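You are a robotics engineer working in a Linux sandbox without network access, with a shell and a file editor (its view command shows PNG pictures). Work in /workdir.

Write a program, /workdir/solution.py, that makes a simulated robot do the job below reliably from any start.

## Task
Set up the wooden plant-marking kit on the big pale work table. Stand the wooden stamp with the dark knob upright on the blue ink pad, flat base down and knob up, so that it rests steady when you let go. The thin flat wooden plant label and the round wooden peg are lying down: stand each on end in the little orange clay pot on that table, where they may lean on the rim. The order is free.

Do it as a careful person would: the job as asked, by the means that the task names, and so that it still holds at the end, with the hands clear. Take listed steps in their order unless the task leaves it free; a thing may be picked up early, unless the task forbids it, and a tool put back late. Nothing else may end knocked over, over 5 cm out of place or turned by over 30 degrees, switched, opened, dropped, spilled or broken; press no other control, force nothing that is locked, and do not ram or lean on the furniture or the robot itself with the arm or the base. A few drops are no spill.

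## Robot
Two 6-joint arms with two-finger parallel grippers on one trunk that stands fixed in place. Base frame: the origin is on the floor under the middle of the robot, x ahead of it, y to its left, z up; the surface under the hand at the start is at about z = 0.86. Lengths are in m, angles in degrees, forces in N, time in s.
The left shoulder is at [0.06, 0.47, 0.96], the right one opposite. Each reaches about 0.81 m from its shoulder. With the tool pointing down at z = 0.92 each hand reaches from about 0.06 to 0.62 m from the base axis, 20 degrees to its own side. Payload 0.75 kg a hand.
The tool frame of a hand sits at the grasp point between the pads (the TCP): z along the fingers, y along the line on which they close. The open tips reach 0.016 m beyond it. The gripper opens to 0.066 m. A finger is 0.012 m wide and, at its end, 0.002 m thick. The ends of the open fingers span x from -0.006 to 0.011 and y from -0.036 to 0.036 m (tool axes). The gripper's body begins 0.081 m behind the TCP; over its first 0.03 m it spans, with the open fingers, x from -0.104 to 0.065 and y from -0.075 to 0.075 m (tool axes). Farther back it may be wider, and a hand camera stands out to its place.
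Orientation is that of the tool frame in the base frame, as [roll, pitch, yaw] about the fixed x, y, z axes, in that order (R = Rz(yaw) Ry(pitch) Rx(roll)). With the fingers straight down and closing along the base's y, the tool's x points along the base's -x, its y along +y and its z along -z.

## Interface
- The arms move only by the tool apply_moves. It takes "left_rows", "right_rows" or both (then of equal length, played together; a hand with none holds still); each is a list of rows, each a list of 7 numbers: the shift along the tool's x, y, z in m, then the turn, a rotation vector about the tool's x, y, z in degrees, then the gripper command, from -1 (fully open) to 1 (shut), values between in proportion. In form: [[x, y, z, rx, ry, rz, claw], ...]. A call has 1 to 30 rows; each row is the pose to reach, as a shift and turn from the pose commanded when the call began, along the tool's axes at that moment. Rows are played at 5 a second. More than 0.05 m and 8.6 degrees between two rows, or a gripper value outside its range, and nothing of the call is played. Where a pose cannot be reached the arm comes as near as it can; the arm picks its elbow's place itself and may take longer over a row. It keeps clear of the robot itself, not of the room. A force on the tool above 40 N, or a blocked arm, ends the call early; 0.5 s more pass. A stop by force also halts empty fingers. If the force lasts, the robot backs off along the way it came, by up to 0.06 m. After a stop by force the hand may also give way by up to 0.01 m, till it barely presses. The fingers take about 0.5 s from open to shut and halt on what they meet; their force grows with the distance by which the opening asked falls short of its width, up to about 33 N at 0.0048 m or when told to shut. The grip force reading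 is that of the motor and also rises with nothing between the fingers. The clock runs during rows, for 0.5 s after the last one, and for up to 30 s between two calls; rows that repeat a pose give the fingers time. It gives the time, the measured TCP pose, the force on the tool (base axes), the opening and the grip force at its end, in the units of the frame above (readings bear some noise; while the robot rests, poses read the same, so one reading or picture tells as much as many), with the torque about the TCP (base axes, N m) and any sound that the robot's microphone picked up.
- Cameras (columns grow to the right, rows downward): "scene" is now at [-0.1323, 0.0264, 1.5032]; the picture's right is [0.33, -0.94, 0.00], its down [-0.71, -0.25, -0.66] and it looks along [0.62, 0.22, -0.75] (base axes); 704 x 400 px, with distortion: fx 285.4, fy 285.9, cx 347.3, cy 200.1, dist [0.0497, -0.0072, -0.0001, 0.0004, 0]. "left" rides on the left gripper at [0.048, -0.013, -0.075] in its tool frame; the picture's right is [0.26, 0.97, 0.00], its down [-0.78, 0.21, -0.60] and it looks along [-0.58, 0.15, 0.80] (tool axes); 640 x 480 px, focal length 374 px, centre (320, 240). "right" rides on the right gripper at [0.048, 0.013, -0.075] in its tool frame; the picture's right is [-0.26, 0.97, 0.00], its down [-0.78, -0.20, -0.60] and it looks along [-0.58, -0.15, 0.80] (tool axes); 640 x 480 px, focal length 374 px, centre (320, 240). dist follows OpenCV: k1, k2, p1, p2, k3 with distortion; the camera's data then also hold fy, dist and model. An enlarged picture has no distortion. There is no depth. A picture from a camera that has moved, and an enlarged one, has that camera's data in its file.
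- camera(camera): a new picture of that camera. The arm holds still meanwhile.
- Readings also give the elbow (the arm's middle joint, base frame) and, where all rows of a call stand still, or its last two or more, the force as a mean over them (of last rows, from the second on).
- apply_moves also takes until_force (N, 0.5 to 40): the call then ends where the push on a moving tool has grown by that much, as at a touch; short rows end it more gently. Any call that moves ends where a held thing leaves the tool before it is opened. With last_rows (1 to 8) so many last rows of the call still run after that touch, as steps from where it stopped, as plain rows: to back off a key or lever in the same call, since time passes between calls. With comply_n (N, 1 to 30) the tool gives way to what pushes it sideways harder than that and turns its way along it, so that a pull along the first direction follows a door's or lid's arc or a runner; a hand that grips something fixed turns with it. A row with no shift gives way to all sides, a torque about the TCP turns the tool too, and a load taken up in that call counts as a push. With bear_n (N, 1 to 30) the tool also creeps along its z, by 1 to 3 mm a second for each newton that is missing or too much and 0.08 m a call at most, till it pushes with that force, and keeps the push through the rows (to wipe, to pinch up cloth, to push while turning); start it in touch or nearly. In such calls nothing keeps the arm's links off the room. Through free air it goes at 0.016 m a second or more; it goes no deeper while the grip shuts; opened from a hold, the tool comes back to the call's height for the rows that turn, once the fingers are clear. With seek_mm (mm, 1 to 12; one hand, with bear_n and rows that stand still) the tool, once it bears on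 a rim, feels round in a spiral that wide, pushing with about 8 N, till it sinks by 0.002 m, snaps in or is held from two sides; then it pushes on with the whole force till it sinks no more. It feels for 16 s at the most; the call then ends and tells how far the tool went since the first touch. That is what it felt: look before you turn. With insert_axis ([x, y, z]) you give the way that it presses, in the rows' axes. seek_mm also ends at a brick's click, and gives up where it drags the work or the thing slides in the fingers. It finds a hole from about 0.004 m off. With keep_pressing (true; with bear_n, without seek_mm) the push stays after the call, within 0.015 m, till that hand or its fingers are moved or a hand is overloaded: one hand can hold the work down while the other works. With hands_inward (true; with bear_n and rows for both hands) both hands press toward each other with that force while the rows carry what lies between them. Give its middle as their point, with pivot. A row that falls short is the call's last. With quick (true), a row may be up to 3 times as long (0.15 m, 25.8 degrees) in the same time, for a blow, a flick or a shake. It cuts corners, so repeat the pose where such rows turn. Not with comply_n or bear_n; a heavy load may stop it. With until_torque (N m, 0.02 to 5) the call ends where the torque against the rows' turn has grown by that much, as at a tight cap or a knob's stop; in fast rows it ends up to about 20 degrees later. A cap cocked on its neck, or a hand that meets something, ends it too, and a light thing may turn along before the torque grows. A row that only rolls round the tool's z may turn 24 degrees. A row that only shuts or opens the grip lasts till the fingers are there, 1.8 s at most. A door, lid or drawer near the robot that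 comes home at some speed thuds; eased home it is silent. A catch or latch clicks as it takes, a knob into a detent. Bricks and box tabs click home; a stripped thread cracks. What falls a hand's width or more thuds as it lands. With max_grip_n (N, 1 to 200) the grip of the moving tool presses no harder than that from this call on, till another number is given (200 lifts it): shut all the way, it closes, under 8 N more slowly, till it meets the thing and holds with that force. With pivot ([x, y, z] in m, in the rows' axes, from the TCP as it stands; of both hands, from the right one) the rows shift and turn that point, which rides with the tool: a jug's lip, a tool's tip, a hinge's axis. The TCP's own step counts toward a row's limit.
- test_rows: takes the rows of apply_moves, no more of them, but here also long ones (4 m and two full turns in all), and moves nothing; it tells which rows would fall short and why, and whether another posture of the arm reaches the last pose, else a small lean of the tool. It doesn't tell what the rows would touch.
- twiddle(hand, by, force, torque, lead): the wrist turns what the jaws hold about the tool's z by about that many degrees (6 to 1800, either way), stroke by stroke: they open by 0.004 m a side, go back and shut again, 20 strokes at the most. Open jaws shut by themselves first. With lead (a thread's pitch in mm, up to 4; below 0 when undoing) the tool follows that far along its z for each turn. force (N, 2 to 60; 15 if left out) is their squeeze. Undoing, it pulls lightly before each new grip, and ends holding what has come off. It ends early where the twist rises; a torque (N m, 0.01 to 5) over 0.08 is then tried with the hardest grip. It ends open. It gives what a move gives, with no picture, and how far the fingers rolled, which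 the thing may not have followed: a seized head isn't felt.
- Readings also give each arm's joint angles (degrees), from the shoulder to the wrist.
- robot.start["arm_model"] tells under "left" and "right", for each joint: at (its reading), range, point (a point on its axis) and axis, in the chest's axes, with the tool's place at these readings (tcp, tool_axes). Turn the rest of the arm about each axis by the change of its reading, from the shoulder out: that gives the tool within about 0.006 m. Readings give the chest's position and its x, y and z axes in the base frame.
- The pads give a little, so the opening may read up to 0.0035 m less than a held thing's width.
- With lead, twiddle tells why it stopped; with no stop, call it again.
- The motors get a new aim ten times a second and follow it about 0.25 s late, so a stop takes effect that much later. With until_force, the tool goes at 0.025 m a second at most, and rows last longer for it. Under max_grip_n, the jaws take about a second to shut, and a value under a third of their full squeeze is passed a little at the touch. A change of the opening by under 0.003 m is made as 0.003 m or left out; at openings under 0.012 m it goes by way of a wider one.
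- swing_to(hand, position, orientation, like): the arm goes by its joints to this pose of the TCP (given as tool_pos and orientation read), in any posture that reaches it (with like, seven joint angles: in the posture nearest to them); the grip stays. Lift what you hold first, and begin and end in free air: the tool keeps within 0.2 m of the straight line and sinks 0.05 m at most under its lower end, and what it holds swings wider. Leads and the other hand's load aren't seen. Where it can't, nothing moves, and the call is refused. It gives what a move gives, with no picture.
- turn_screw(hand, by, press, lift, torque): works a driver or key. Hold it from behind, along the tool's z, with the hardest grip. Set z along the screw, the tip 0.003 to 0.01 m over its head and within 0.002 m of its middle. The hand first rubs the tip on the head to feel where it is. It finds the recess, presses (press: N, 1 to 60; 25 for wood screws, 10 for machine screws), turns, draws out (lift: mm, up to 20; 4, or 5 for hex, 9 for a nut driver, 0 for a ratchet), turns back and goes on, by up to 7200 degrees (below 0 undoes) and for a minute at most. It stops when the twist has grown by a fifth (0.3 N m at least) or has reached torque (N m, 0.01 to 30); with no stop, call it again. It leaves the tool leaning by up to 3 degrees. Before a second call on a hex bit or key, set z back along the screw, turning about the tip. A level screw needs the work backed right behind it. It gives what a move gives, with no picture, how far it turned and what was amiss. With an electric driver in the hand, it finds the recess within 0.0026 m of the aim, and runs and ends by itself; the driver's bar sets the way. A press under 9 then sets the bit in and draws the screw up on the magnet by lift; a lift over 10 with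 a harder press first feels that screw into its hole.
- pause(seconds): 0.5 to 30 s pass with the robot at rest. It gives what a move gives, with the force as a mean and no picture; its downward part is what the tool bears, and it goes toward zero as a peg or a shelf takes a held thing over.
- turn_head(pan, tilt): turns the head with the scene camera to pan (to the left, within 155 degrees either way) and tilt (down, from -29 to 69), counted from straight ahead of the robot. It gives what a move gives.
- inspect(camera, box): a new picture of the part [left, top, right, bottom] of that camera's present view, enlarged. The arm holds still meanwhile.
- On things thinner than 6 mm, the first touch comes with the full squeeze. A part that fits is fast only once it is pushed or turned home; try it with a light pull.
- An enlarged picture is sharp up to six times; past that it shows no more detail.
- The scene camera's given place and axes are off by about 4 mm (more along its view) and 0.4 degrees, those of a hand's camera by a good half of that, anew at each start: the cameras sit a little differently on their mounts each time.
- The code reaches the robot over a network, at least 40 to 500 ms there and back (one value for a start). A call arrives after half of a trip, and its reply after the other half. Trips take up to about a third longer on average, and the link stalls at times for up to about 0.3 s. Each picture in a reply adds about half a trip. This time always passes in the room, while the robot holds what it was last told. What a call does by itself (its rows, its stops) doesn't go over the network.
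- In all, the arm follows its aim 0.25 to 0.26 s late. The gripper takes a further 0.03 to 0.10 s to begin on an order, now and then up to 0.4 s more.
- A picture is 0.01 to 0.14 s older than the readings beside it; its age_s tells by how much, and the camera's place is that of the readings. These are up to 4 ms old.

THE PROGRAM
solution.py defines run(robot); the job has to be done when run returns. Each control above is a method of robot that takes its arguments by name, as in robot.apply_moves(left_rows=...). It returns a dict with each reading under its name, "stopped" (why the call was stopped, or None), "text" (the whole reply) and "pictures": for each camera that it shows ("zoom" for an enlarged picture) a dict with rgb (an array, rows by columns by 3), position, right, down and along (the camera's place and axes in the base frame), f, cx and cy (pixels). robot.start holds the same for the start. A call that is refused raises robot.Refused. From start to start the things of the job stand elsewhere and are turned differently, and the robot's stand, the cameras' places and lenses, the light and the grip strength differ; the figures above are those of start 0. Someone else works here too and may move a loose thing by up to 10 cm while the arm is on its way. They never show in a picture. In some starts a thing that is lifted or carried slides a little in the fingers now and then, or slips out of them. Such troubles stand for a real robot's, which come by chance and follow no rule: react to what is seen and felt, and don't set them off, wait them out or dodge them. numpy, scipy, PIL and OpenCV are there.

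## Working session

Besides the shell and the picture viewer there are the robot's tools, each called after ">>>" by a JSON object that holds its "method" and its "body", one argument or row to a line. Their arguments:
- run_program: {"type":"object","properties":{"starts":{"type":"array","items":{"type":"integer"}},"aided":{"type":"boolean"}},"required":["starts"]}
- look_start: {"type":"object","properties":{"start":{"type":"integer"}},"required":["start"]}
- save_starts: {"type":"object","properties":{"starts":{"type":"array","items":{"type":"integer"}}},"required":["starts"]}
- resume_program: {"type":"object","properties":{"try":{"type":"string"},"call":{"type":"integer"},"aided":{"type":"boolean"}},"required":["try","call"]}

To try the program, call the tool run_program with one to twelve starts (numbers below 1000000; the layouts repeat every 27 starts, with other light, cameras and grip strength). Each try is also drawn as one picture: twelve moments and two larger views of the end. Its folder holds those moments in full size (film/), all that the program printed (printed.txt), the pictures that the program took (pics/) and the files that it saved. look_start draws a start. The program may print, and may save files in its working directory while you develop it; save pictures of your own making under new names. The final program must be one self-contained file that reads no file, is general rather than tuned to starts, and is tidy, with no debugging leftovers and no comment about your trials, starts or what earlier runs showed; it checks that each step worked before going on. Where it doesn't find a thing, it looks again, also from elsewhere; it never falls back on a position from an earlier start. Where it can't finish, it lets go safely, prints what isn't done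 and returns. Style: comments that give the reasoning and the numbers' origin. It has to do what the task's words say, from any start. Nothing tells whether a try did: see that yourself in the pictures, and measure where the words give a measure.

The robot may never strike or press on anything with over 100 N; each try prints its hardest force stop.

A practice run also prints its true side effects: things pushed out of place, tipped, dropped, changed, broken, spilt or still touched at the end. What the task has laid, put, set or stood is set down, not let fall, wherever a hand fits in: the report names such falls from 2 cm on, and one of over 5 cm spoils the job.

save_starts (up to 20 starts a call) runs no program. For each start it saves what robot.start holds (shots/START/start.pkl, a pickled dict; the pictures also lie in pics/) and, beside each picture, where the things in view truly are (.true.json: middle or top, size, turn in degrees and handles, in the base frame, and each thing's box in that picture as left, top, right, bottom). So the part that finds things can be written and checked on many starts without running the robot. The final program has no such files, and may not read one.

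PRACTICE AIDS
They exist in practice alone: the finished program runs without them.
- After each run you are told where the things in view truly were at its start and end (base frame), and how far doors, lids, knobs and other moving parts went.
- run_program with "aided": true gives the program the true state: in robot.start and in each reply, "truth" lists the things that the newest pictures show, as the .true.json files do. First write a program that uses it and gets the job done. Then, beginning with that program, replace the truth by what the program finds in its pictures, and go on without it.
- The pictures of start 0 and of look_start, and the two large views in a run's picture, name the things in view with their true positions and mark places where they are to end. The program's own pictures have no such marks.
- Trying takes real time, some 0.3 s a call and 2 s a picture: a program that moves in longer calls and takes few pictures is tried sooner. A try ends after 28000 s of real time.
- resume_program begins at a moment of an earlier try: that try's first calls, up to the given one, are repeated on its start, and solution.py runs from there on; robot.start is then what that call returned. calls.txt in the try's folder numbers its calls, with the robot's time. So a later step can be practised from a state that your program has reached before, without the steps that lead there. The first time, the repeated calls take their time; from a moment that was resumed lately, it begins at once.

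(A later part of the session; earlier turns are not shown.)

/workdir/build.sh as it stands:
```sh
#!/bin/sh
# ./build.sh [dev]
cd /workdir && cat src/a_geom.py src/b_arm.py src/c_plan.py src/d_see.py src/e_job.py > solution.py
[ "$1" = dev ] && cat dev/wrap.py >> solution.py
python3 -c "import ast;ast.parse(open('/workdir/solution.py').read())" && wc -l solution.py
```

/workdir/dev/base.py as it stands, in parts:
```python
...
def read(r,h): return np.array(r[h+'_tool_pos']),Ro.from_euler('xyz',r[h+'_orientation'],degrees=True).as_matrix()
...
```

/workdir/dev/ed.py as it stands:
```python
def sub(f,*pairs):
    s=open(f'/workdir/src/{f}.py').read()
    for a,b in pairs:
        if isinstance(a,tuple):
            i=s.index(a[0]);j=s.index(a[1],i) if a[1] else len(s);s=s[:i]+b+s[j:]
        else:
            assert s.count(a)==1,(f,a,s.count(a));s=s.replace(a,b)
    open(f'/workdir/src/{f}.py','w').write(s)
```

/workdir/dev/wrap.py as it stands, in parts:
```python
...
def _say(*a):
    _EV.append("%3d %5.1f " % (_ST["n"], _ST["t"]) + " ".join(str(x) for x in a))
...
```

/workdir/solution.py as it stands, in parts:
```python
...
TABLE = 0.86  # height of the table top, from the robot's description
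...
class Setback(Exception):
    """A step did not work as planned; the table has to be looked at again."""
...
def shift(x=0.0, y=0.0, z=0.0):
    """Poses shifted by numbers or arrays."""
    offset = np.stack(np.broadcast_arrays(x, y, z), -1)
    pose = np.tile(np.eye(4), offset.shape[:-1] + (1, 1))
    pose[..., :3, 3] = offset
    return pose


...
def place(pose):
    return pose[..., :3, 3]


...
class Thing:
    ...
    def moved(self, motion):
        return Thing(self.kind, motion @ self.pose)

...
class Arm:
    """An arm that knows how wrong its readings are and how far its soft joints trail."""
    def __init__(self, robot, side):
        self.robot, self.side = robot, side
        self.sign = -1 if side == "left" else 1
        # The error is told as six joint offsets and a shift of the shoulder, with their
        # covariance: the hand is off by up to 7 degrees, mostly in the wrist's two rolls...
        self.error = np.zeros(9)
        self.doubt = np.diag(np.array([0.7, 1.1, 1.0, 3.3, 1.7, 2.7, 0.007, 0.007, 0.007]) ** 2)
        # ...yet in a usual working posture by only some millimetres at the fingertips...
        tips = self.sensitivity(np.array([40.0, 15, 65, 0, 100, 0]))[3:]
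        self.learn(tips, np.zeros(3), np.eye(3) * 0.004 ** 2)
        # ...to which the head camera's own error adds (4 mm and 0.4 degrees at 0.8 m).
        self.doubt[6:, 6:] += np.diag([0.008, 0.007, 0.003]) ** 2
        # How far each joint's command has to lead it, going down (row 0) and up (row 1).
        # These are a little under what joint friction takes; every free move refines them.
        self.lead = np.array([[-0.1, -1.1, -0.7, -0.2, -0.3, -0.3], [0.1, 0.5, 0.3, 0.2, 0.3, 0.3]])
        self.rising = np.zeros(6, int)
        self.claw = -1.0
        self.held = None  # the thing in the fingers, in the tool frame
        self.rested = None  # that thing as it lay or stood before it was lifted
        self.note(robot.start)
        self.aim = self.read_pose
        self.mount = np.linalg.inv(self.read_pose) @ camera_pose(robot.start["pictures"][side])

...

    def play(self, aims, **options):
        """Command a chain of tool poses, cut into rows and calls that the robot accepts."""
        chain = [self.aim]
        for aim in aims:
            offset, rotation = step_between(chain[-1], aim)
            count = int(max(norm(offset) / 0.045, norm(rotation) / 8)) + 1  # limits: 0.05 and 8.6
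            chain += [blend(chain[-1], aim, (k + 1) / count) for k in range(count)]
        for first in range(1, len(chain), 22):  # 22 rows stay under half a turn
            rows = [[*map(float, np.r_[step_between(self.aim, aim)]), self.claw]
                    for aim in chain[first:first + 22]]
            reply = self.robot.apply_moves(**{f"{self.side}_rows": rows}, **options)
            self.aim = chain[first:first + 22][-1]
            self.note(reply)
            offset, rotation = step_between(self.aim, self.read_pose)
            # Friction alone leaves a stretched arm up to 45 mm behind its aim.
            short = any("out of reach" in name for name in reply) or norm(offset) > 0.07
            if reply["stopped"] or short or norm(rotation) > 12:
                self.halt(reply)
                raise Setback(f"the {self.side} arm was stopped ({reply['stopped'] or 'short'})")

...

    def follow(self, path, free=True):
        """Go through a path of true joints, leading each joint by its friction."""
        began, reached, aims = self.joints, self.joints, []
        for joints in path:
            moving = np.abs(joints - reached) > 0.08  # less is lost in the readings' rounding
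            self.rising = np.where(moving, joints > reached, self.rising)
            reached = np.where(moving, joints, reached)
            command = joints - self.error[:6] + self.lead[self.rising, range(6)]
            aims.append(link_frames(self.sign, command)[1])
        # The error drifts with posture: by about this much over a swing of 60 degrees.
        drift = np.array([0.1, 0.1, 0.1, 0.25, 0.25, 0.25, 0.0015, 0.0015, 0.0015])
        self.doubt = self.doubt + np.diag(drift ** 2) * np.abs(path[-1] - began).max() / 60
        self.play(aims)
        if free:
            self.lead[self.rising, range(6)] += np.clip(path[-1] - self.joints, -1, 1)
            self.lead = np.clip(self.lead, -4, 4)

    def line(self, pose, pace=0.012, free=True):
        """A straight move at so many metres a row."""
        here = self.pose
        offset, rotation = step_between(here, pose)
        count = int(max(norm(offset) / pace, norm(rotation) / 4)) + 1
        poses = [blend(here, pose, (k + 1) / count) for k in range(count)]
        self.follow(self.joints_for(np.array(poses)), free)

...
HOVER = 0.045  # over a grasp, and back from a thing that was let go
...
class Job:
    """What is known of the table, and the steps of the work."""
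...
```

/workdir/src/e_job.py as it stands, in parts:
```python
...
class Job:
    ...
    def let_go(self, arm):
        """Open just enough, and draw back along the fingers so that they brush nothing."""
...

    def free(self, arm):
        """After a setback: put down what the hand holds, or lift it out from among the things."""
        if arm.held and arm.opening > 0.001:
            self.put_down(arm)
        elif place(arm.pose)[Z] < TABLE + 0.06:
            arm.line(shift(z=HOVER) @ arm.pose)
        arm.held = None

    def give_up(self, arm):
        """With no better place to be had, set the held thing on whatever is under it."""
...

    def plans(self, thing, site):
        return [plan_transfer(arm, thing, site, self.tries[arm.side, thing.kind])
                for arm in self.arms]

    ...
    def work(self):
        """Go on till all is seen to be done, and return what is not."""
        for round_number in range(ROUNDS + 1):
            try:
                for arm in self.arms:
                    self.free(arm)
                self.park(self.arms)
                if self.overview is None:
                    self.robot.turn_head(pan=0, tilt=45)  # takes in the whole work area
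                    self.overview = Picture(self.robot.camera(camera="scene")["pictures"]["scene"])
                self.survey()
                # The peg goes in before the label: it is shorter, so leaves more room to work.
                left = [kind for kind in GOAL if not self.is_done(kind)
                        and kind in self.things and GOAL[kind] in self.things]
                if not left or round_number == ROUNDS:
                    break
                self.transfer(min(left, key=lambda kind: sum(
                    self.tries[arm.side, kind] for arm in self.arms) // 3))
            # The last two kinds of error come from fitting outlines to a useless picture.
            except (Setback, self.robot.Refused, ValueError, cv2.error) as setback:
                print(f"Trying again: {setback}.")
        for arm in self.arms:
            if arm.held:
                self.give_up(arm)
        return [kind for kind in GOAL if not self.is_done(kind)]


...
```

```bash
cd /workdir && grep -n "\.line(\|\.follow(\|\*\*options\|self.play(" src/*.py | cut -c1-130; cat > /tmp/e.py <<'E'
exec(open('dev/ed.py').read())
sub('b_arm',
('def follow(self, path, free=True):','def follow(self, path):'),
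('''        if free:
            self.lead[self.rising, range(6)] += np.clip(path[-1] - self.joints, -1, 1)
            self.lead = np.clip(self.lead, -4, 4)
''','''        self.lead[self.rising, range(6)] += np.clip(path[-1] - self.joints, -1, 1)
        self.lead = np.clip(self.lead, -4, 4)  # more would be an obstacle, not friction
'''),
('pace=0.012, free=True','pace=0.012'),('np.array(poses)), free)','np.array(poses)))'),
('def play(self, aims, **options):','def play(self, aims):'),('rows}, **options)','rows})'),
('every free move refines them','every move refines them'))
E
python3 /tmp/e.py; ./build.sh dev
cat >> solution.py <<'E'
# forced-trouble scenarios
import os
_SC = {"n": 0, "d": 0}
def _scenario(job):
    return int(round(abs(job.robot.start["left_tool_pos"][1]) * 1e4)) % 2
_search, _scout, _deliver, _put = Job.search, Job.scout, Job.deliver, Job.put_down
def search(s, kind, *a, **k):
    if _scenario(s) == 0 and kind == "label" and _SC["n"] < 1: return None
    return _search(s, kind, *a, **k)
def scout(s, *a):
    _say("SCOUT"); _scout(s, *a); _SC["n"] += 1
def deliver(s, arm, c):
    if _scenario(s) == 1 and arm.held.kind == "peg": raise Setback("forced")
    _deliver(s, arm, c)
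def put(s, arm):
    if _scenario(s) == 1: raise Setback("forced, no spot")
    _put(s, arm)
Job.search, Job.scout, Job.deliver, Job.put_down = search, scout, deliver, put
E
```

```text
src/b_arm.py:132:    def play(self, aims, **options):
src/b_arm.py:142:            reply = self.robot.apply_moves(**{f"{self.side}_rows": rows}, **options)
src/b_arm.py:171:        self.play(aims)
src/b_arm.py:182:        self.follow(self.joints_for(np.array(poses)), free)
src/b_arm.py:191:            self.line(pose)
src/b_arm.py:213:            self.play([link_frames(self.sign, command)[1]])
src/b_arm.py:221:                self.play([shift(z=behind) @ self.aim])
src/b_arm.py:227:        self.play([self.aim] * 3)  # 0.6 s, and the fingers take 0.5
src/e_job.py:221:            arm.follow(route)
src/e_job.py:234:        arm.follow(plan_route(arm, joints, self.solids() + list(more_solids)))
src/e_job.py:293:        arm.line(shift(z=HOVER) @ grasp, 0.008)
src/e_job.py:405:        arm.line(entry)
src/e_job.py:412:        arm.line(arm.pose @ shift(z=-HOVER), 0.008)
src/e_job.py:454:            arm.line(shift(z=HOVER) @ arm.pose)
1727 solution.py
```

>>> {"method": "run_program", "body": {
  "starts": [0,5,22,17],
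  "aided": true
}}

```text
start 0: the program ran to its end; ended at 125 s after 92 calls; force stops 0; side effects: none; picture: runs/024_start0/film.png
truly, at the start (base frame, m): rubber stamp middle [0.306, 0.234, 0.896], turned -30.0 degrees; ink pad middle [0.546, 0.146, 0.867], turned -108.0 degrees; dolly peg middle [0.368, -0.087, 0.867], turned 133.0 degrees; seedling pot middle [0.358, 0.096, 0.894], turned 80.0 degrees; plant label middle [0.258, -0.02, 0.862], turned -145.0 degrees; coffee mill crank middle [0.619, -0.04, 1.051], turned to 0.0 degrees (shut 0.0, open 360.0); grain mill crank middle [0.597, 0.357, 0.965], turned to 0.0 degrees (shut 0.0, open 360.0)
truly, at the end (base frame, m): rubber stamp middle [0.553, 0.146, 0.911], turned -93.0 degrees; ink pad middle [0.546, 0.146, 0.867], turned -108.0 degrees; dolly peg middle [0.368, -0.091, 0.867], turned 135.0 degrees; seedling pot middle [0.358, 0.096, 0.894], turned 80.0 degrees; plant label middle [0.258, -0.02, 0.862], turned -145.0 degrees; nutcracker ram middle [0.65, -0.62, 1.05], slid to 0.0 (shut 0.0, open 0.06); citrus press ram middle [0.65, -0.4, 1.122], slid to 0.0 (shut 0.0, open 0.075)
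truly, parts that move: coffee mill crank turns from 0 (shut) to 360 (open) degrees: 0 at the start, 0 to 0 on the way, 0 at the end; grain mill crank turns from 0 (shut) to 360 (open) degrees: 0 at the start, 0 to 0 on the way, 0 at the end; citrus press ram slides from 0 (shut) to 75 (open) mm: 0 at the start, 0 to 0 on the way, 0 at the end; nutcracker ram slides from 0 (shut) to 60 (open) mm: 0 at the start, 0 to 0 on the way, 0 at the end; nutcracker lever turns from 0 (shut) to 110 (open) degrees: 0 at the start, 0 to 0 on the way, 0 at the end; citrus press lever turns from 0 (shut) to 110 (open) degrees: 0 at the start, 0 to 0 on the way, 0 at the end
66 Trying again: forced.
66 Trying again: forced, no spot.
66 Trying again: forced, no spot.
66 Trying again: forced, no spot.
66 Trying again: forced, no spot.
66 Trying again: forced, no spot.
66 Trying again: forced, no spot.
66 Trying again: forced, no spot.
66 Trying again: forced, no spot.
66 Trying again: forced, no spot.
66 Trying again: forced, no spot.
66 Trying again: forced, no spot.
66 Trying again: forced, no spot.
66 Trying again: forced, no spot.
66 Trying again: forced, no spot.
66 Trying again: forced, no spot.
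92 Not done: the peg is not seen standing at the pot.
92 Not done: the label is not seen standing at the pot.

start 5: the program ran to its end; ended at 119 s after 96 calls; force stops 0; side effects: none; picture: runs/024_start5/film.png
truly, at the start (base frame, m): rubber stamp middle [0.377, 0.356, 0.896], turned 98.0 degrees; ink pad middle [0.424, 0.231, 0.867], turned -164.0 degrees; dolly peg middle [0.301, 0.098, 0.867], turned -27.0 degrees; seedling pot middle [0.486, 0.074, 0.894], turned -55.0 degrees; plant label middle [0.245, 0.258, 0.862], turned 164.0 degrees; grain mill crank middle [0.597, 0.357, 0.965], turned to 0.0 degrees (shut 0.0, open 360.0); citrus press ram middle [0.65, -0.4, 1.122], slid to 0.0 (shut 0.0, open 0.075); nutcracker ram middle [0.65, -0.62, 1.05], slid to 0.0 (shut 0.0, open 0.06); citrus press lever middle [0.716, -0.436, 1.294], turned to 0.0 degrees (shut 0.0, open 110.0); drinking glass middle [0.65, -0.4, 0.91], turned -71.0 degrees
truly, at the end (base frame, m): rubber stamp middle [0.422, 0.232, 0.911], turned 29.0 degrees; ink pad middle [0.424, 0.231, 0.867], turned -164.0 degrees; dolly peg middle [0.3, 0.1, 0.867], turned -28.0 degrees; seedling pot middle [0.486, 0.074, 0.894], turned -55.0 degrees; plant label middle [0.245, 0.258, 0.862], turned 164.0 degrees; nutcracker ram middle [0.65, -0.62, 1.05], slid to 0.0 (shut 0.0, open 0.06); citrus press ram middle [0.65, -0.4, 1.122], slid to 0.0 (shut 0.0, open 0.075); grain mill crank middle [0.597, 0.357, 0.965], turned to 0.0 degrees (shut 0.0, open 360.0)
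truly, parts that move: grain mill crank turns from 0 (shut) to 360 (open) degrees: 0 at the start, 0 to 0 on the way, 0 at the end; citrus press ram slides from 0 (shut) to 75 (open) mm: 0 at the start, 0 to 0 on the way, 0 at the end; nutcracker ram slides from 0 (shut) to 60 (open) mm: 0 at the start, 0 to 0 on the way, 0 at the end; citrus press lever turns from 0 (shut) to 110 (open) degrees: 0 at the start, 0 to 0 on the way, 0 at the end; coffee mill crank turns from 0 (shut) to 360 (open) degrees: 0 at the start, 0 to 0 on the way, 0 at the end
71 Trying again: forced.
71 Trying again: forced, no spot.
71 Trying again: forced, no spot.
71 Trying again: forced, no spot.
71 Trying again: forced, no spot.
71 Trying again: forced, no spot.
71 Trying again: forced, no spot.
71 Trying again: forced, no spot.
71 Trying again: forced, no spot.
71 Trying again: forced, no spot.
71 Trying again: forced, no spot.
71 Trying again: forced, no spot.
71 Trying again: forced, no spot.
71 Trying again: forced, no spot.
71 Trying again: forced, no spot.
71 Trying again: forced, no spot.
96 Not done: the peg is not seen standing at the pot.
96 Not done: the label is not seen standing at the pot.

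start 22: the program ran to its end; ended at 159 s after 100 calls; force stops 0; side effects: none; picture: runs/024_start22/film.png
truly, at the start (base frame, m): rubber stamp middle [0.244, -0.144, 0.896], turned -129.0 degrees; ink pad middle [0.581, -0.018, 0.867], turned 162.0 degrees; dolly peg middle [0.447, -0.423, 0.867], turned -52.0 degrees; seedling pot middle [0.423, -0.225, 0.894], turned -95.0 degrees; plant label middle [0.287, -0.053, 0.862], turned 169.0 degrees; grain mill crank middle [0.597, 0.358, 0.965], turned to 0.0 degrees (shut 0.0, open 360.0); citrus press ram middle [0.65, -0.4, 1.122], slid to 0.0 (shut 0.0, open 0.075); drinking glass middle [0.65, -0.4, 0.91], turned -71.0 degrees; citrus press lever middle [0.716, -0.436, 1.294], turned to 0.0 degrees (shut 0.0, open 110.0); coffee mill crank middle [0.619, -0.04, 1.051], turned to 0.0 degrees (shut 0.0, open 360.0); pottery mug middle [0.696, -0.169, 0.906], turned -140.0 degrees
truly, at the end (base frame, m): rubber stamp middle [0.575, -0.008, 0.911], turned -177.0 degrees; ink pad middle [0.581, -0.018, 0.867], turned 162.0 degrees; dolly peg middle [0.442, -0.424, 0.867], turned -52.0 degrees; seedling pot middle [0.423, -0.225, 0.894], turned -95.0 degrees; plant label middle [0.287, -0.053, 0.862], turned 169.0 degrees; nutcracker ram middle [0.65, -0.62, 1.05], slid to 0.0 (shut 0.0, open 0.06); citrus press ram middle [0.65, -0.4, 1.122], slid to 0.0 (shut 0.0, open 0.075); grain mill crank middle [0.597, 0.358, 0.965], turned to 0.0 degrees (shut 0.0, open 360.0)
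truly, parts that move: grain mill crank turns from 0 (shut) to 360 (open) degrees: 0 at the start, 0 to 0 on the way, 0 at the end; citrus press ram slides from 0 (shut) to 75 (open) mm: 0 at the start, 0 to 0 on the way, 0 at the end; citrus press lever turns from 0 (shut) to 110 (open) degrees: 0 at the start, 0 to 0 on the way, 0 at the end; coffee mill crank turns from 0 (shut) to 360 (open) degrees: 0 at the start, 0 to 0 on the way, 0 at the end; nutcracker ram slides from 0 (shut) to 60 (open) mm: 0 at the start, 0 to 0 on the way, 0 at the end; nutcracker lever turns from 0 (shut) to 110 (open) degrees: 0 at the start, 0 to 0 on the way, 0 at the end
74 Trying again: forced.
74 Trying again: forced, no spot.
74 Trying again: forced, no spot.
74 Trying again: forced, no spot.
74 Trying again: forced, no spot.
74 Trying again: forced, no spot.
74 Trying again: forced, no spot.
74 Trying again: forced, no spot.
74 Trying again: forced, no spot.
74 Trying again: forced, no spot.
74 Trying again: forced, no spot.
74 Trying again: forced, no spot.
74 Trying again: forced, no spot.
74 Trying again: forced, no spot.
74 Trying again: forced, no spot.
74 Trying again: forced, no spot.
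100 Not done: the peg is not seen standing at the pot.
100 Not done: the label is not seen standing at the pot.

start 17: the program ran to its end; ended at 283 s after 180 calls; force stops 0; side effects: none; picture: runs/024_start17/film.png
truly, at the start (base frame, m): rubber stamp middle [0.423, 0.107, 0.896], turned -19.0 degrees; ink pad middle [0.517, 0.082, 0.867], turned 55.0 degrees; dolly peg middle [0.493, -0.228, 0.867], turned -177.0 degrees; seedling pot middle [0.5, -0.063, 0.894], turned 87.0 degrees; plant label middle [0.418, -0.047, 0.862], turned -13.0 degrees; coffee mill crank middle [0.619, 0.06, 1.051], turned to 0.0 degrees (shut 0.0, open 360.0); citrus press ram middle [0.65, -0.3, 1.122], slid to 0.0 (shut 0.0, open 0.075); drinking glass middle [0.65, -0.3, 0.91], turned -71.0 degrees
truly, at the end (base frame, m): rubber stamp middle [0.513, 0.084, 0.911], turned 57.0 degrees; ink pad middle [0.517, 0.082, 0.867], turned 55.0 degrees; dolly peg middle [0.503, -0.044, 0.916], turned 89.0 degrees; seedling pot middle [0.5, -0.062, 0.894], turned 87.0 degrees; plant label middle [0.506, -0.087, 0.921], turned -160.0 degrees; grain mill crank middle [0.597, 0.457, 0.965], turned to 0.0 degrees (shut 0.0, open 360.0); nutcracker ram middle [0.65, -0.52, 1.05], slid to 0.0 (shut 0.0, open 0.06)
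truly, parts that move: coffee mill crank turns from 0 (shut) to 360 (open) degrees: 0 at the start, 0 to 0 on the way, 0 at the end; citrus press ram slides from 0 (shut) to 75 (open) mm: 0 at the start, 0 to 0 on the way, 0 at the end; grain mill crank turns from 0 (shut) to 360 (open) degrees: 0 at the start, 0 to 0 on the way, 0 at the end; nutcracker ram slides from 0 (shut) to 60 (open) mm: 0 at the start, 0 to 0 on the way, 0 at the end; citrus press lever turns from 0 (shut) to 110 (open) degrees: 0 at the start, 0 to 0 on the way, 0 at the end; nutcracker lever turns from 0 (shut) to 110 (open) degrees: 0 at the start, 0 to 0 on the way, 0 at the end; passata mill crank turns from 0 (shut) to 360 (open) degrees: 0 at the start, 0 to 0 on the way, 0 at the end
180 Done: the stamp stands on the pad, the peg and the label in the pot.
```

```bash
cd /workdir && cat > /tmp/e.py <<'E'
exec(open('dev/ed.py').read())
sub('e_job',
(('    def free(self, arm):','    def plans(self, thing, site):'),'''    def put_anywhere(self, arm):
        """With no better place to be had, set the held thing on whatever is under it."""
        with suppress(Setback):  # stopped by force, it is down as well
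            arm.lower(shift(z=TABLE - arm.held.moved(arm.pose).lowest) @ arm.pose, 0.012)
        self.let_go(arm)

    def free(self, arm):
        """After a setback: put down what the hand holds, and lift it out from among the things."""
        for way in (self.put_down, self.put_down, self.put_anywhere):
            if arm.held and arm.opening > 0.001:
                with suppress(Setback, self.robot.Refused):
                    way(arm)
        arm.held = None
        if place(arm.pose)[Z] < TABLE + 0.06:
            arm.line(shift(z=HOVER) @ arm.pose)

'''),
('''        for arm in self.arms:
            if arm.held:
                self.give_up(arm)
''',''),
('''        """Go on till all is seen to be done, and return what is not."""
''','''        """Go on till all is seen to be done, and return what is not. Each round begins by
        emptying and parking the hands, and the last one only looks."""
'''))
E
python3 /tmp/e.py; sed -n '/def put_down/,/def transfer/p' src/e_job.py; ./build.sh dev
cat >> solution.py <<'E'
# forced-trouble scenarios
_SC = {"d": 0, "p": 0, "l": 0}
_deliver, _put, _lower = Job.deliver, Job.put_down, Arm.lower
def deliver(s, arm, c):
    if arm.held.kind == "peg" and _SC["d"] < 1: _SC["d"] += 1; _SC["p"] = 2; raise Setback("forced")
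    _deliver(s, arm, c)
def put(s, arm):
    if _SC["p"]: _SC["p"] -= 1; raise Setback("forced, no spot")
    _put(s, arm)
def lower(a, pose, beyond):
    if a.held and a.held.kind == "label" and beyond == 0.004 and not _SC["l"]:
        _SC["l"] = 1; _say("FORCED PERCH"); a.line(shift(z=0.011) @ pose); return True
    return _lower(a, pose, beyond)
Job.deliver, Job.put_down, Arm.lower = deliver, put, lower
E
```

```text
    def put_down(self, arm):
        """Put the held thing on the table, or leave it where it is if it was not lifted yet."""
        if norm(arm.held.moved(arm.pose).middle - arm.rested.middle) > 0.01:
            tool = self.free_spot(arm)
            self.travel(arm, arm.joints_for(shift(z=HOVER) @ tool))
            arm.settle(arm.above(tool, 0.014), 0.003)
            arm.lower(tool, 0.012)
        self.let_go(arm)

    def put_anywhere(self, arm):
        """With no better place to be had, set the held thing on whatever is under it."""
        with suppress(Setback):  # stopped by force, it is down as well
            arm.lower(shift(z=TABLE - arm.held.moved(arm.pose).lowest) @ arm.pose, 0.012)
        self.let_go(arm)

    def free(self, arm):
        """After a setback: put down what the hand holds, and lift it out from among the things."""
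        for way in (self.put_down, self.put_down, self.put_anywhere):
            if arm.held and arm.opening > 0.001:
                with suppress(Setback, self.robot.Refused):
                    way(arm)
        arm.held = None
        if place(arm.pose)[Z] < TABLE + 0.06:
            arm.line(shift(z=HOVER) @ arm.pose)

    def plans(self, thing, site):
        return [plan_transfer(arm, thing, site, self.tries[arm.side, thing.kind])
                for arm in self.arms]

    def plan(self, thing, site):
        return min(self.plans(thing, site), key=lambda plan: plan.cost)

    def transfer(self, kind):
1724 solution.py
```

>>> {"method": "run_program", "body": {
  "starts": [0,5,22,21],
  "aided": true
}}

```text
start 0: the program ran to its end; ended at 282 s after 203 calls; force stops 0; side effects: none; picture: runs/025_start0/film.png
truly, at the start (base frame, m): rubber stamp middle [0.306, 0.234, 0.896], turned -30.0 degrees; ink pad middle [0.546, 0.146, 0.867], turned -108.0 degrees; dolly peg middle [0.368, -0.087, 0.867], turned 133.0 degrees; seedling pot middle [0.358, 0.096, 0.894], turned 80.0 degrees; plant label middle [0.258, -0.02, 0.862], turned -145.0 degrees; coffee mill crank middle [0.619, -0.04, 1.051], turned to 0.0 degrees (shut 0.0, open 360.0); grain mill crank middle [0.597, 0.357, 0.965], turned to 0.0 degrees (shut 0.0, open 360.0)
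truly, at the end (base frame, m): rubber stamp middle [0.548, 0.149, 0.911], turned -92.0 degrees; ink pad middle [0.546, 0.146, 0.867], turned -108.0 degrees; dolly peg middle [0.355, 0.115, 0.916], turned 117.0 degrees; seedling pot middle [0.358, 0.096, 0.894], turned 80.0 degrees; plant label middle [0.352, 0.073, 0.921], turned -16.0 degrees; nutcracker ram middle [0.65, -0.62, 1.05], slid to 0.0 (shut 0.0, open 0.06); citrus press ram middle [0.65, -0.4, 1.122], slid to 0.0 (shut 0.0, open 0.075)
truly, parts that move: coffee mill crank turns from 0 (shut) to 360 (open) degrees: 0 at the start, 0 to 0 on the way, 0 at the end; grain mill crank turns from 0 (shut) to 360 (open) degrees: 0 at the start, 0 to 0 on the way, 0 at the end; citrus press ram slides from 0 (shut) to 75 (open) mm: 0 at the start, 0 to 0 on the way, 0 at the end; nutcracker ram slides from 0 (shut) to 60 (open) mm: 0 at the start, 0 to 0 on the way, 0 at the end; nutcracker lever turns from 0 (shut) to 110 (open) degrees: 0 at the start, 0 to 0 on the way, 0 at the end; citrus press lever turns from 0 (shut) to 110 (open) degrees: 0 at the start, 0 to 0 on the way, 0 at the end
71 Trying again: forced.
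203 Done: the stamp stands on the pad, the peg and the label in the pot.

start 5: the program ran to its end; ended at 261 s after 202 calls; force stops 0; side effects: none; picture: runs/025_start5/film.png
truly, at the start (base frame, m): rubber stamp middle [0.377, 0.356, 0.896], turned 98.0 degrees; ink pad middle [0.424, 0.231, 0.867], turned -164.0 degrees; dolly peg middle [0.301, 0.098, 0.867], turned -27.0 degrees; seedling pot middle [0.486, 0.074, 0.894], turned -55.0 degrees; plant label middle [0.245, 0.258, 0.862], turned 164.0 degrees; grain mill crank middle [0.597, 0.357, 0.965], turned to 0.0 degrees (shut 0.0, open 360.0); citrus press ram middle [0.65, -0.4, 1.122], slid to 0.0 (shut 0.0, open 0.075); nutcracker ram middle [0.65, -0.62, 1.05], slid to 0.0 (shut 0.0, open 0.06); citrus press lever middle [0.716, -0.436, 1.294], turned to 0.0 degrees (shut 0.0, open 110.0); drinking glass middle [0.65, -0.4, 0.91], turned -71.0 degrees
truly, at the end (base frame, m): rubber stamp middle [0.417, 0.229, 0.911], turned 30.0 degrees; ink pad middle [0.424, 0.231, 0.867], turned -164.0 degrees; dolly peg middle [0.479, 0.055, 0.914], turned 105.0 degrees; seedling pot middle [0.486, 0.074, 0.894], turned -55.0 degrees; plant label middle [0.509, 0.078, 0.919], turned -76.0 degrees; nutcracker ram middle [0.65, -0.62, 1.05], slid to 0.0 (shut 0.0, open 0.06); citrus press ram middle [0.65, -0.4, 1.122], slid to 0.0 (shut 0.0, open 0.075); grain mill crank middle [0.597, 0.357, 0.965], turned to 0.0 degrees (shut 0.0, open 360.0)
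truly, parts that move: grain mill crank turns from 0 (shut) to 360 (open) degrees: 0 at the start, 0 to 0 on the way, 0 at the end; citrus press ram slides from 0 (shut) to 75 (open) mm: 0 at the start, 0 to 0 on the way, 0 at the end; nutcracker ram slides from 0 (shut) to 60 (open) mm: 0 at the start, 0 to 0 on the way, 0 at the end; citrus press lever turns from 0 (shut) to 110 (open) degrees: 0 at the start, 0 to 0 on the way, 0 at the end; coffee mill crank turns from 0 (shut) to 360 (open) degrees: 0 at the start, 0 to 0 on the way, 0 at the end
67 Trying again: forced.
202 Done: the stamp stands on the pad, the peg and the label in the pot.

start 22: the program ran to its end; ended at 341 s after 208 calls; force stops 0; side effects: none; picture: runs/025_start22/film.png
truly, at the start (base frame, m): rubber stamp middle [0.244, -0.144, 0.896], turned -129.0 degrees; ink pad middle [0.581, -0.018, 0.867], turned 162.0 degrees; dolly peg middle [0.447, -0.423, 0.867], turned -52.0 degrees; seedling pot middle [0.423, -0.225, 0.894], turned -95.0 degrees; plant label middle [0.287, -0.053, 0.862], turned 169.0 degrees; grain mill crank middle [0.597, 0.358, 0.965], turned to 0.0 degrees (shut 0.0, open 360.0); citrus press ram middle [0.65, -0.4, 1.122], slid to 0.0 (shut 0.0, open 0.075); drinking glass middle [0.65, -0.4, 0.91], turned -71.0 degrees; citrus press lever middle [0.716, -0.436, 1.294], turned to 0.0 degrees (shut 0.0, open 110.0); coffee mill crank middle [0.619, -0.04, 1.051], turned to 0.0 degrees (shut 0.0, open 360.0); pottery mug middle [0.696, -0.169, 0.906], turned -140.0 degrees
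truly, at the end (base frame, m): rubber stamp middle [0.579, -0.007, 0.911], turned -176.0 degrees; ink pad middle [0.581, -0.018, 0.867], turned 162.0 degrees; dolly peg middle [0.411, -0.21, 0.913], turned -71.0 degrees; seedling pot middle [0.423, -0.225, 0.894], turned -95.0 degrees; plant label middle [0.44, -0.205, 0.922], turned -34.0 degrees; nutcracker ram middle [0.65, -0.62, 1.05], slid to 0.0 (shut 0.0, open 0.06); citrus press ram middle [0.65, -0.4, 1.122], slid to 0.0 (shut 0.0, open 0.075); grain mill crank middle [0.597, 0.358, 0.965], turned to 0.0 degrees (shut 0.0, open 360.0)
truly, parts that move: grain mill crank turns from 0 (shut) to 360 (open) degrees: 0 at the start, 0 to 0 on the way, 0 at the end; citrus press ram slides from 0 (shut) to 75 (open) mm: 0 at the start, 0 to 0 on the way, 0 at the end; citrus press lever turns from 0 (shut) to 110 (open) degrees: 0 at the start, 0 to 0 on the way, 0 at the end; coffee mill crank turns from 0 (shut) to 360 (open) degrees: 0 at the start, 0 to 0 on the way, 0 at the end; nutcracker ram slides from 0 (shut) to 60 (open) mm: 0 at the start, 0 to 0 on the way, 0 at the end; nutcracker lever turns from 0 (shut) to 110 (open) degrees: 0 at the start, 0 to 0 on the way, 0 at the end
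71 Trying again: forced.
208 Done: the stamp stands on the pad, the peg and the label in the pot.

start 21: the program ran to its end; ended at 362 s after 222 calls; force stops 0; side effects: none; picture: runs/025_start21/film.png
truly, at the start (base frame, m): rubber stamp middle [0.381, 0.322, 0.896], turned 51.0 degrees; ink pad middle [0.536, 0.352, 0.867], turned 15.0 degrees; dolly peg middle [0.369, -0.144, 0.867], turned -72.0 degrees; seedling pot middle [0.61, 0.137, 0.894], turned -80.0 degrees; plant label middle [0.474, 0.136, 0.862], turned 139.0 degrees; coffee mill crank middle [0.619, 0.06, 1.051], turned to 0.0 degrees (shut 0.0, open 360.0); citrus press ram middle [0.65, -0.3, 1.122], slid to 0.0 (shut 0.0, open 0.075); grain mill crank middle [0.596, 0.458, 0.965], turned to 0.0 degrees (shut 0.0, open 360.0)
truly, at the end (base frame, m): rubber stamp middle [0.532, 0.355, 0.911], turned 26.0 degrees; ink pad middle [0.536, 0.352, 0.867], turned 15.0 degrees; dolly peg middle [0.599, 0.125, 0.911], turned 4.0 degrees; seedling pot middle [0.61, 0.137, 0.894], turned -80.0 degrees; plant label middle [0.591, 0.154, 0.922], turned -136.0 degrees; grain mill crank middle [0.596, 0.458, 0.965], turned to 0.0 degrees (shut 0.0, open 360.0); nutcracker ram middle [0.65, -0.52, 1.05], slid to 0.0 (shut 0.0, open 0.06)
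truly, parts that move: coffee mill crank turns from 0 (shut) to 360 (open) degrees: 0 at the start, 0 to 0 on the way, 0 at the end; citrus press ram slides from 0 (shut) to 75 (open) mm: 0 at the start, 0 to 0 on the way, 0 at the end; grain mill crank turns from 0 (shut) to 360 (open) degrees: 0 at the start, 0 to 0 on the way, 0 at the end; nutcracker ram slides from 0 (shut) to 60 (open) mm: 0 at the start, 0 to 0 on the way, 0 at the end; nutcracker lever turns from 0 (shut) to 110 (open) degrees: 0 at the start, 0 to 0 on the way, 0 at the end
65 Trying again: forced.
95 Trying again: the peg is not where it was.
222 Done: the stamp stands on the pad, the peg and the label in the pot.
```

```bash
cd /workdir && ./build.sh && tail -12 solution.py && grep -n -i -E "truth|pickle|open\(|_say|forced|\bimport\b" solution.py; md5sum solution.py
```

```text
1650 solution.py
            # The last two kinds of error come from fitting outlines to a useless picture.
            except (Setback, self.robot.Refused, ValueError, cv2.error) as setback:
                print(f"Trying again: {setback}.")
        return [kind for kind in GOAL if not self.is_done(kind)]


def run(robot):
    undone = Job(robot).work()
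    for kind in undone:
        print(f"Not done: the {kind} is not seen standing at the {GOAL[kind]}.")
    if not undone:
        print("Done: the stamp stands on the pad, the peg and the label in the pot.")
9:from collections import namedtuple
10:from contextlib import suppress
11:from itertools import combinations
13:import cv2
14:import numpy as np
15:from scipy.ndimage import binary_closing, label as number_blobs, map_coordinates
16:from scipy.sparse.csgraph import dijkstra
17:from scipy.spatial.transform import Rotation
3f3e1c6e8e88a2ad1c09602618169f21  solution.py
```

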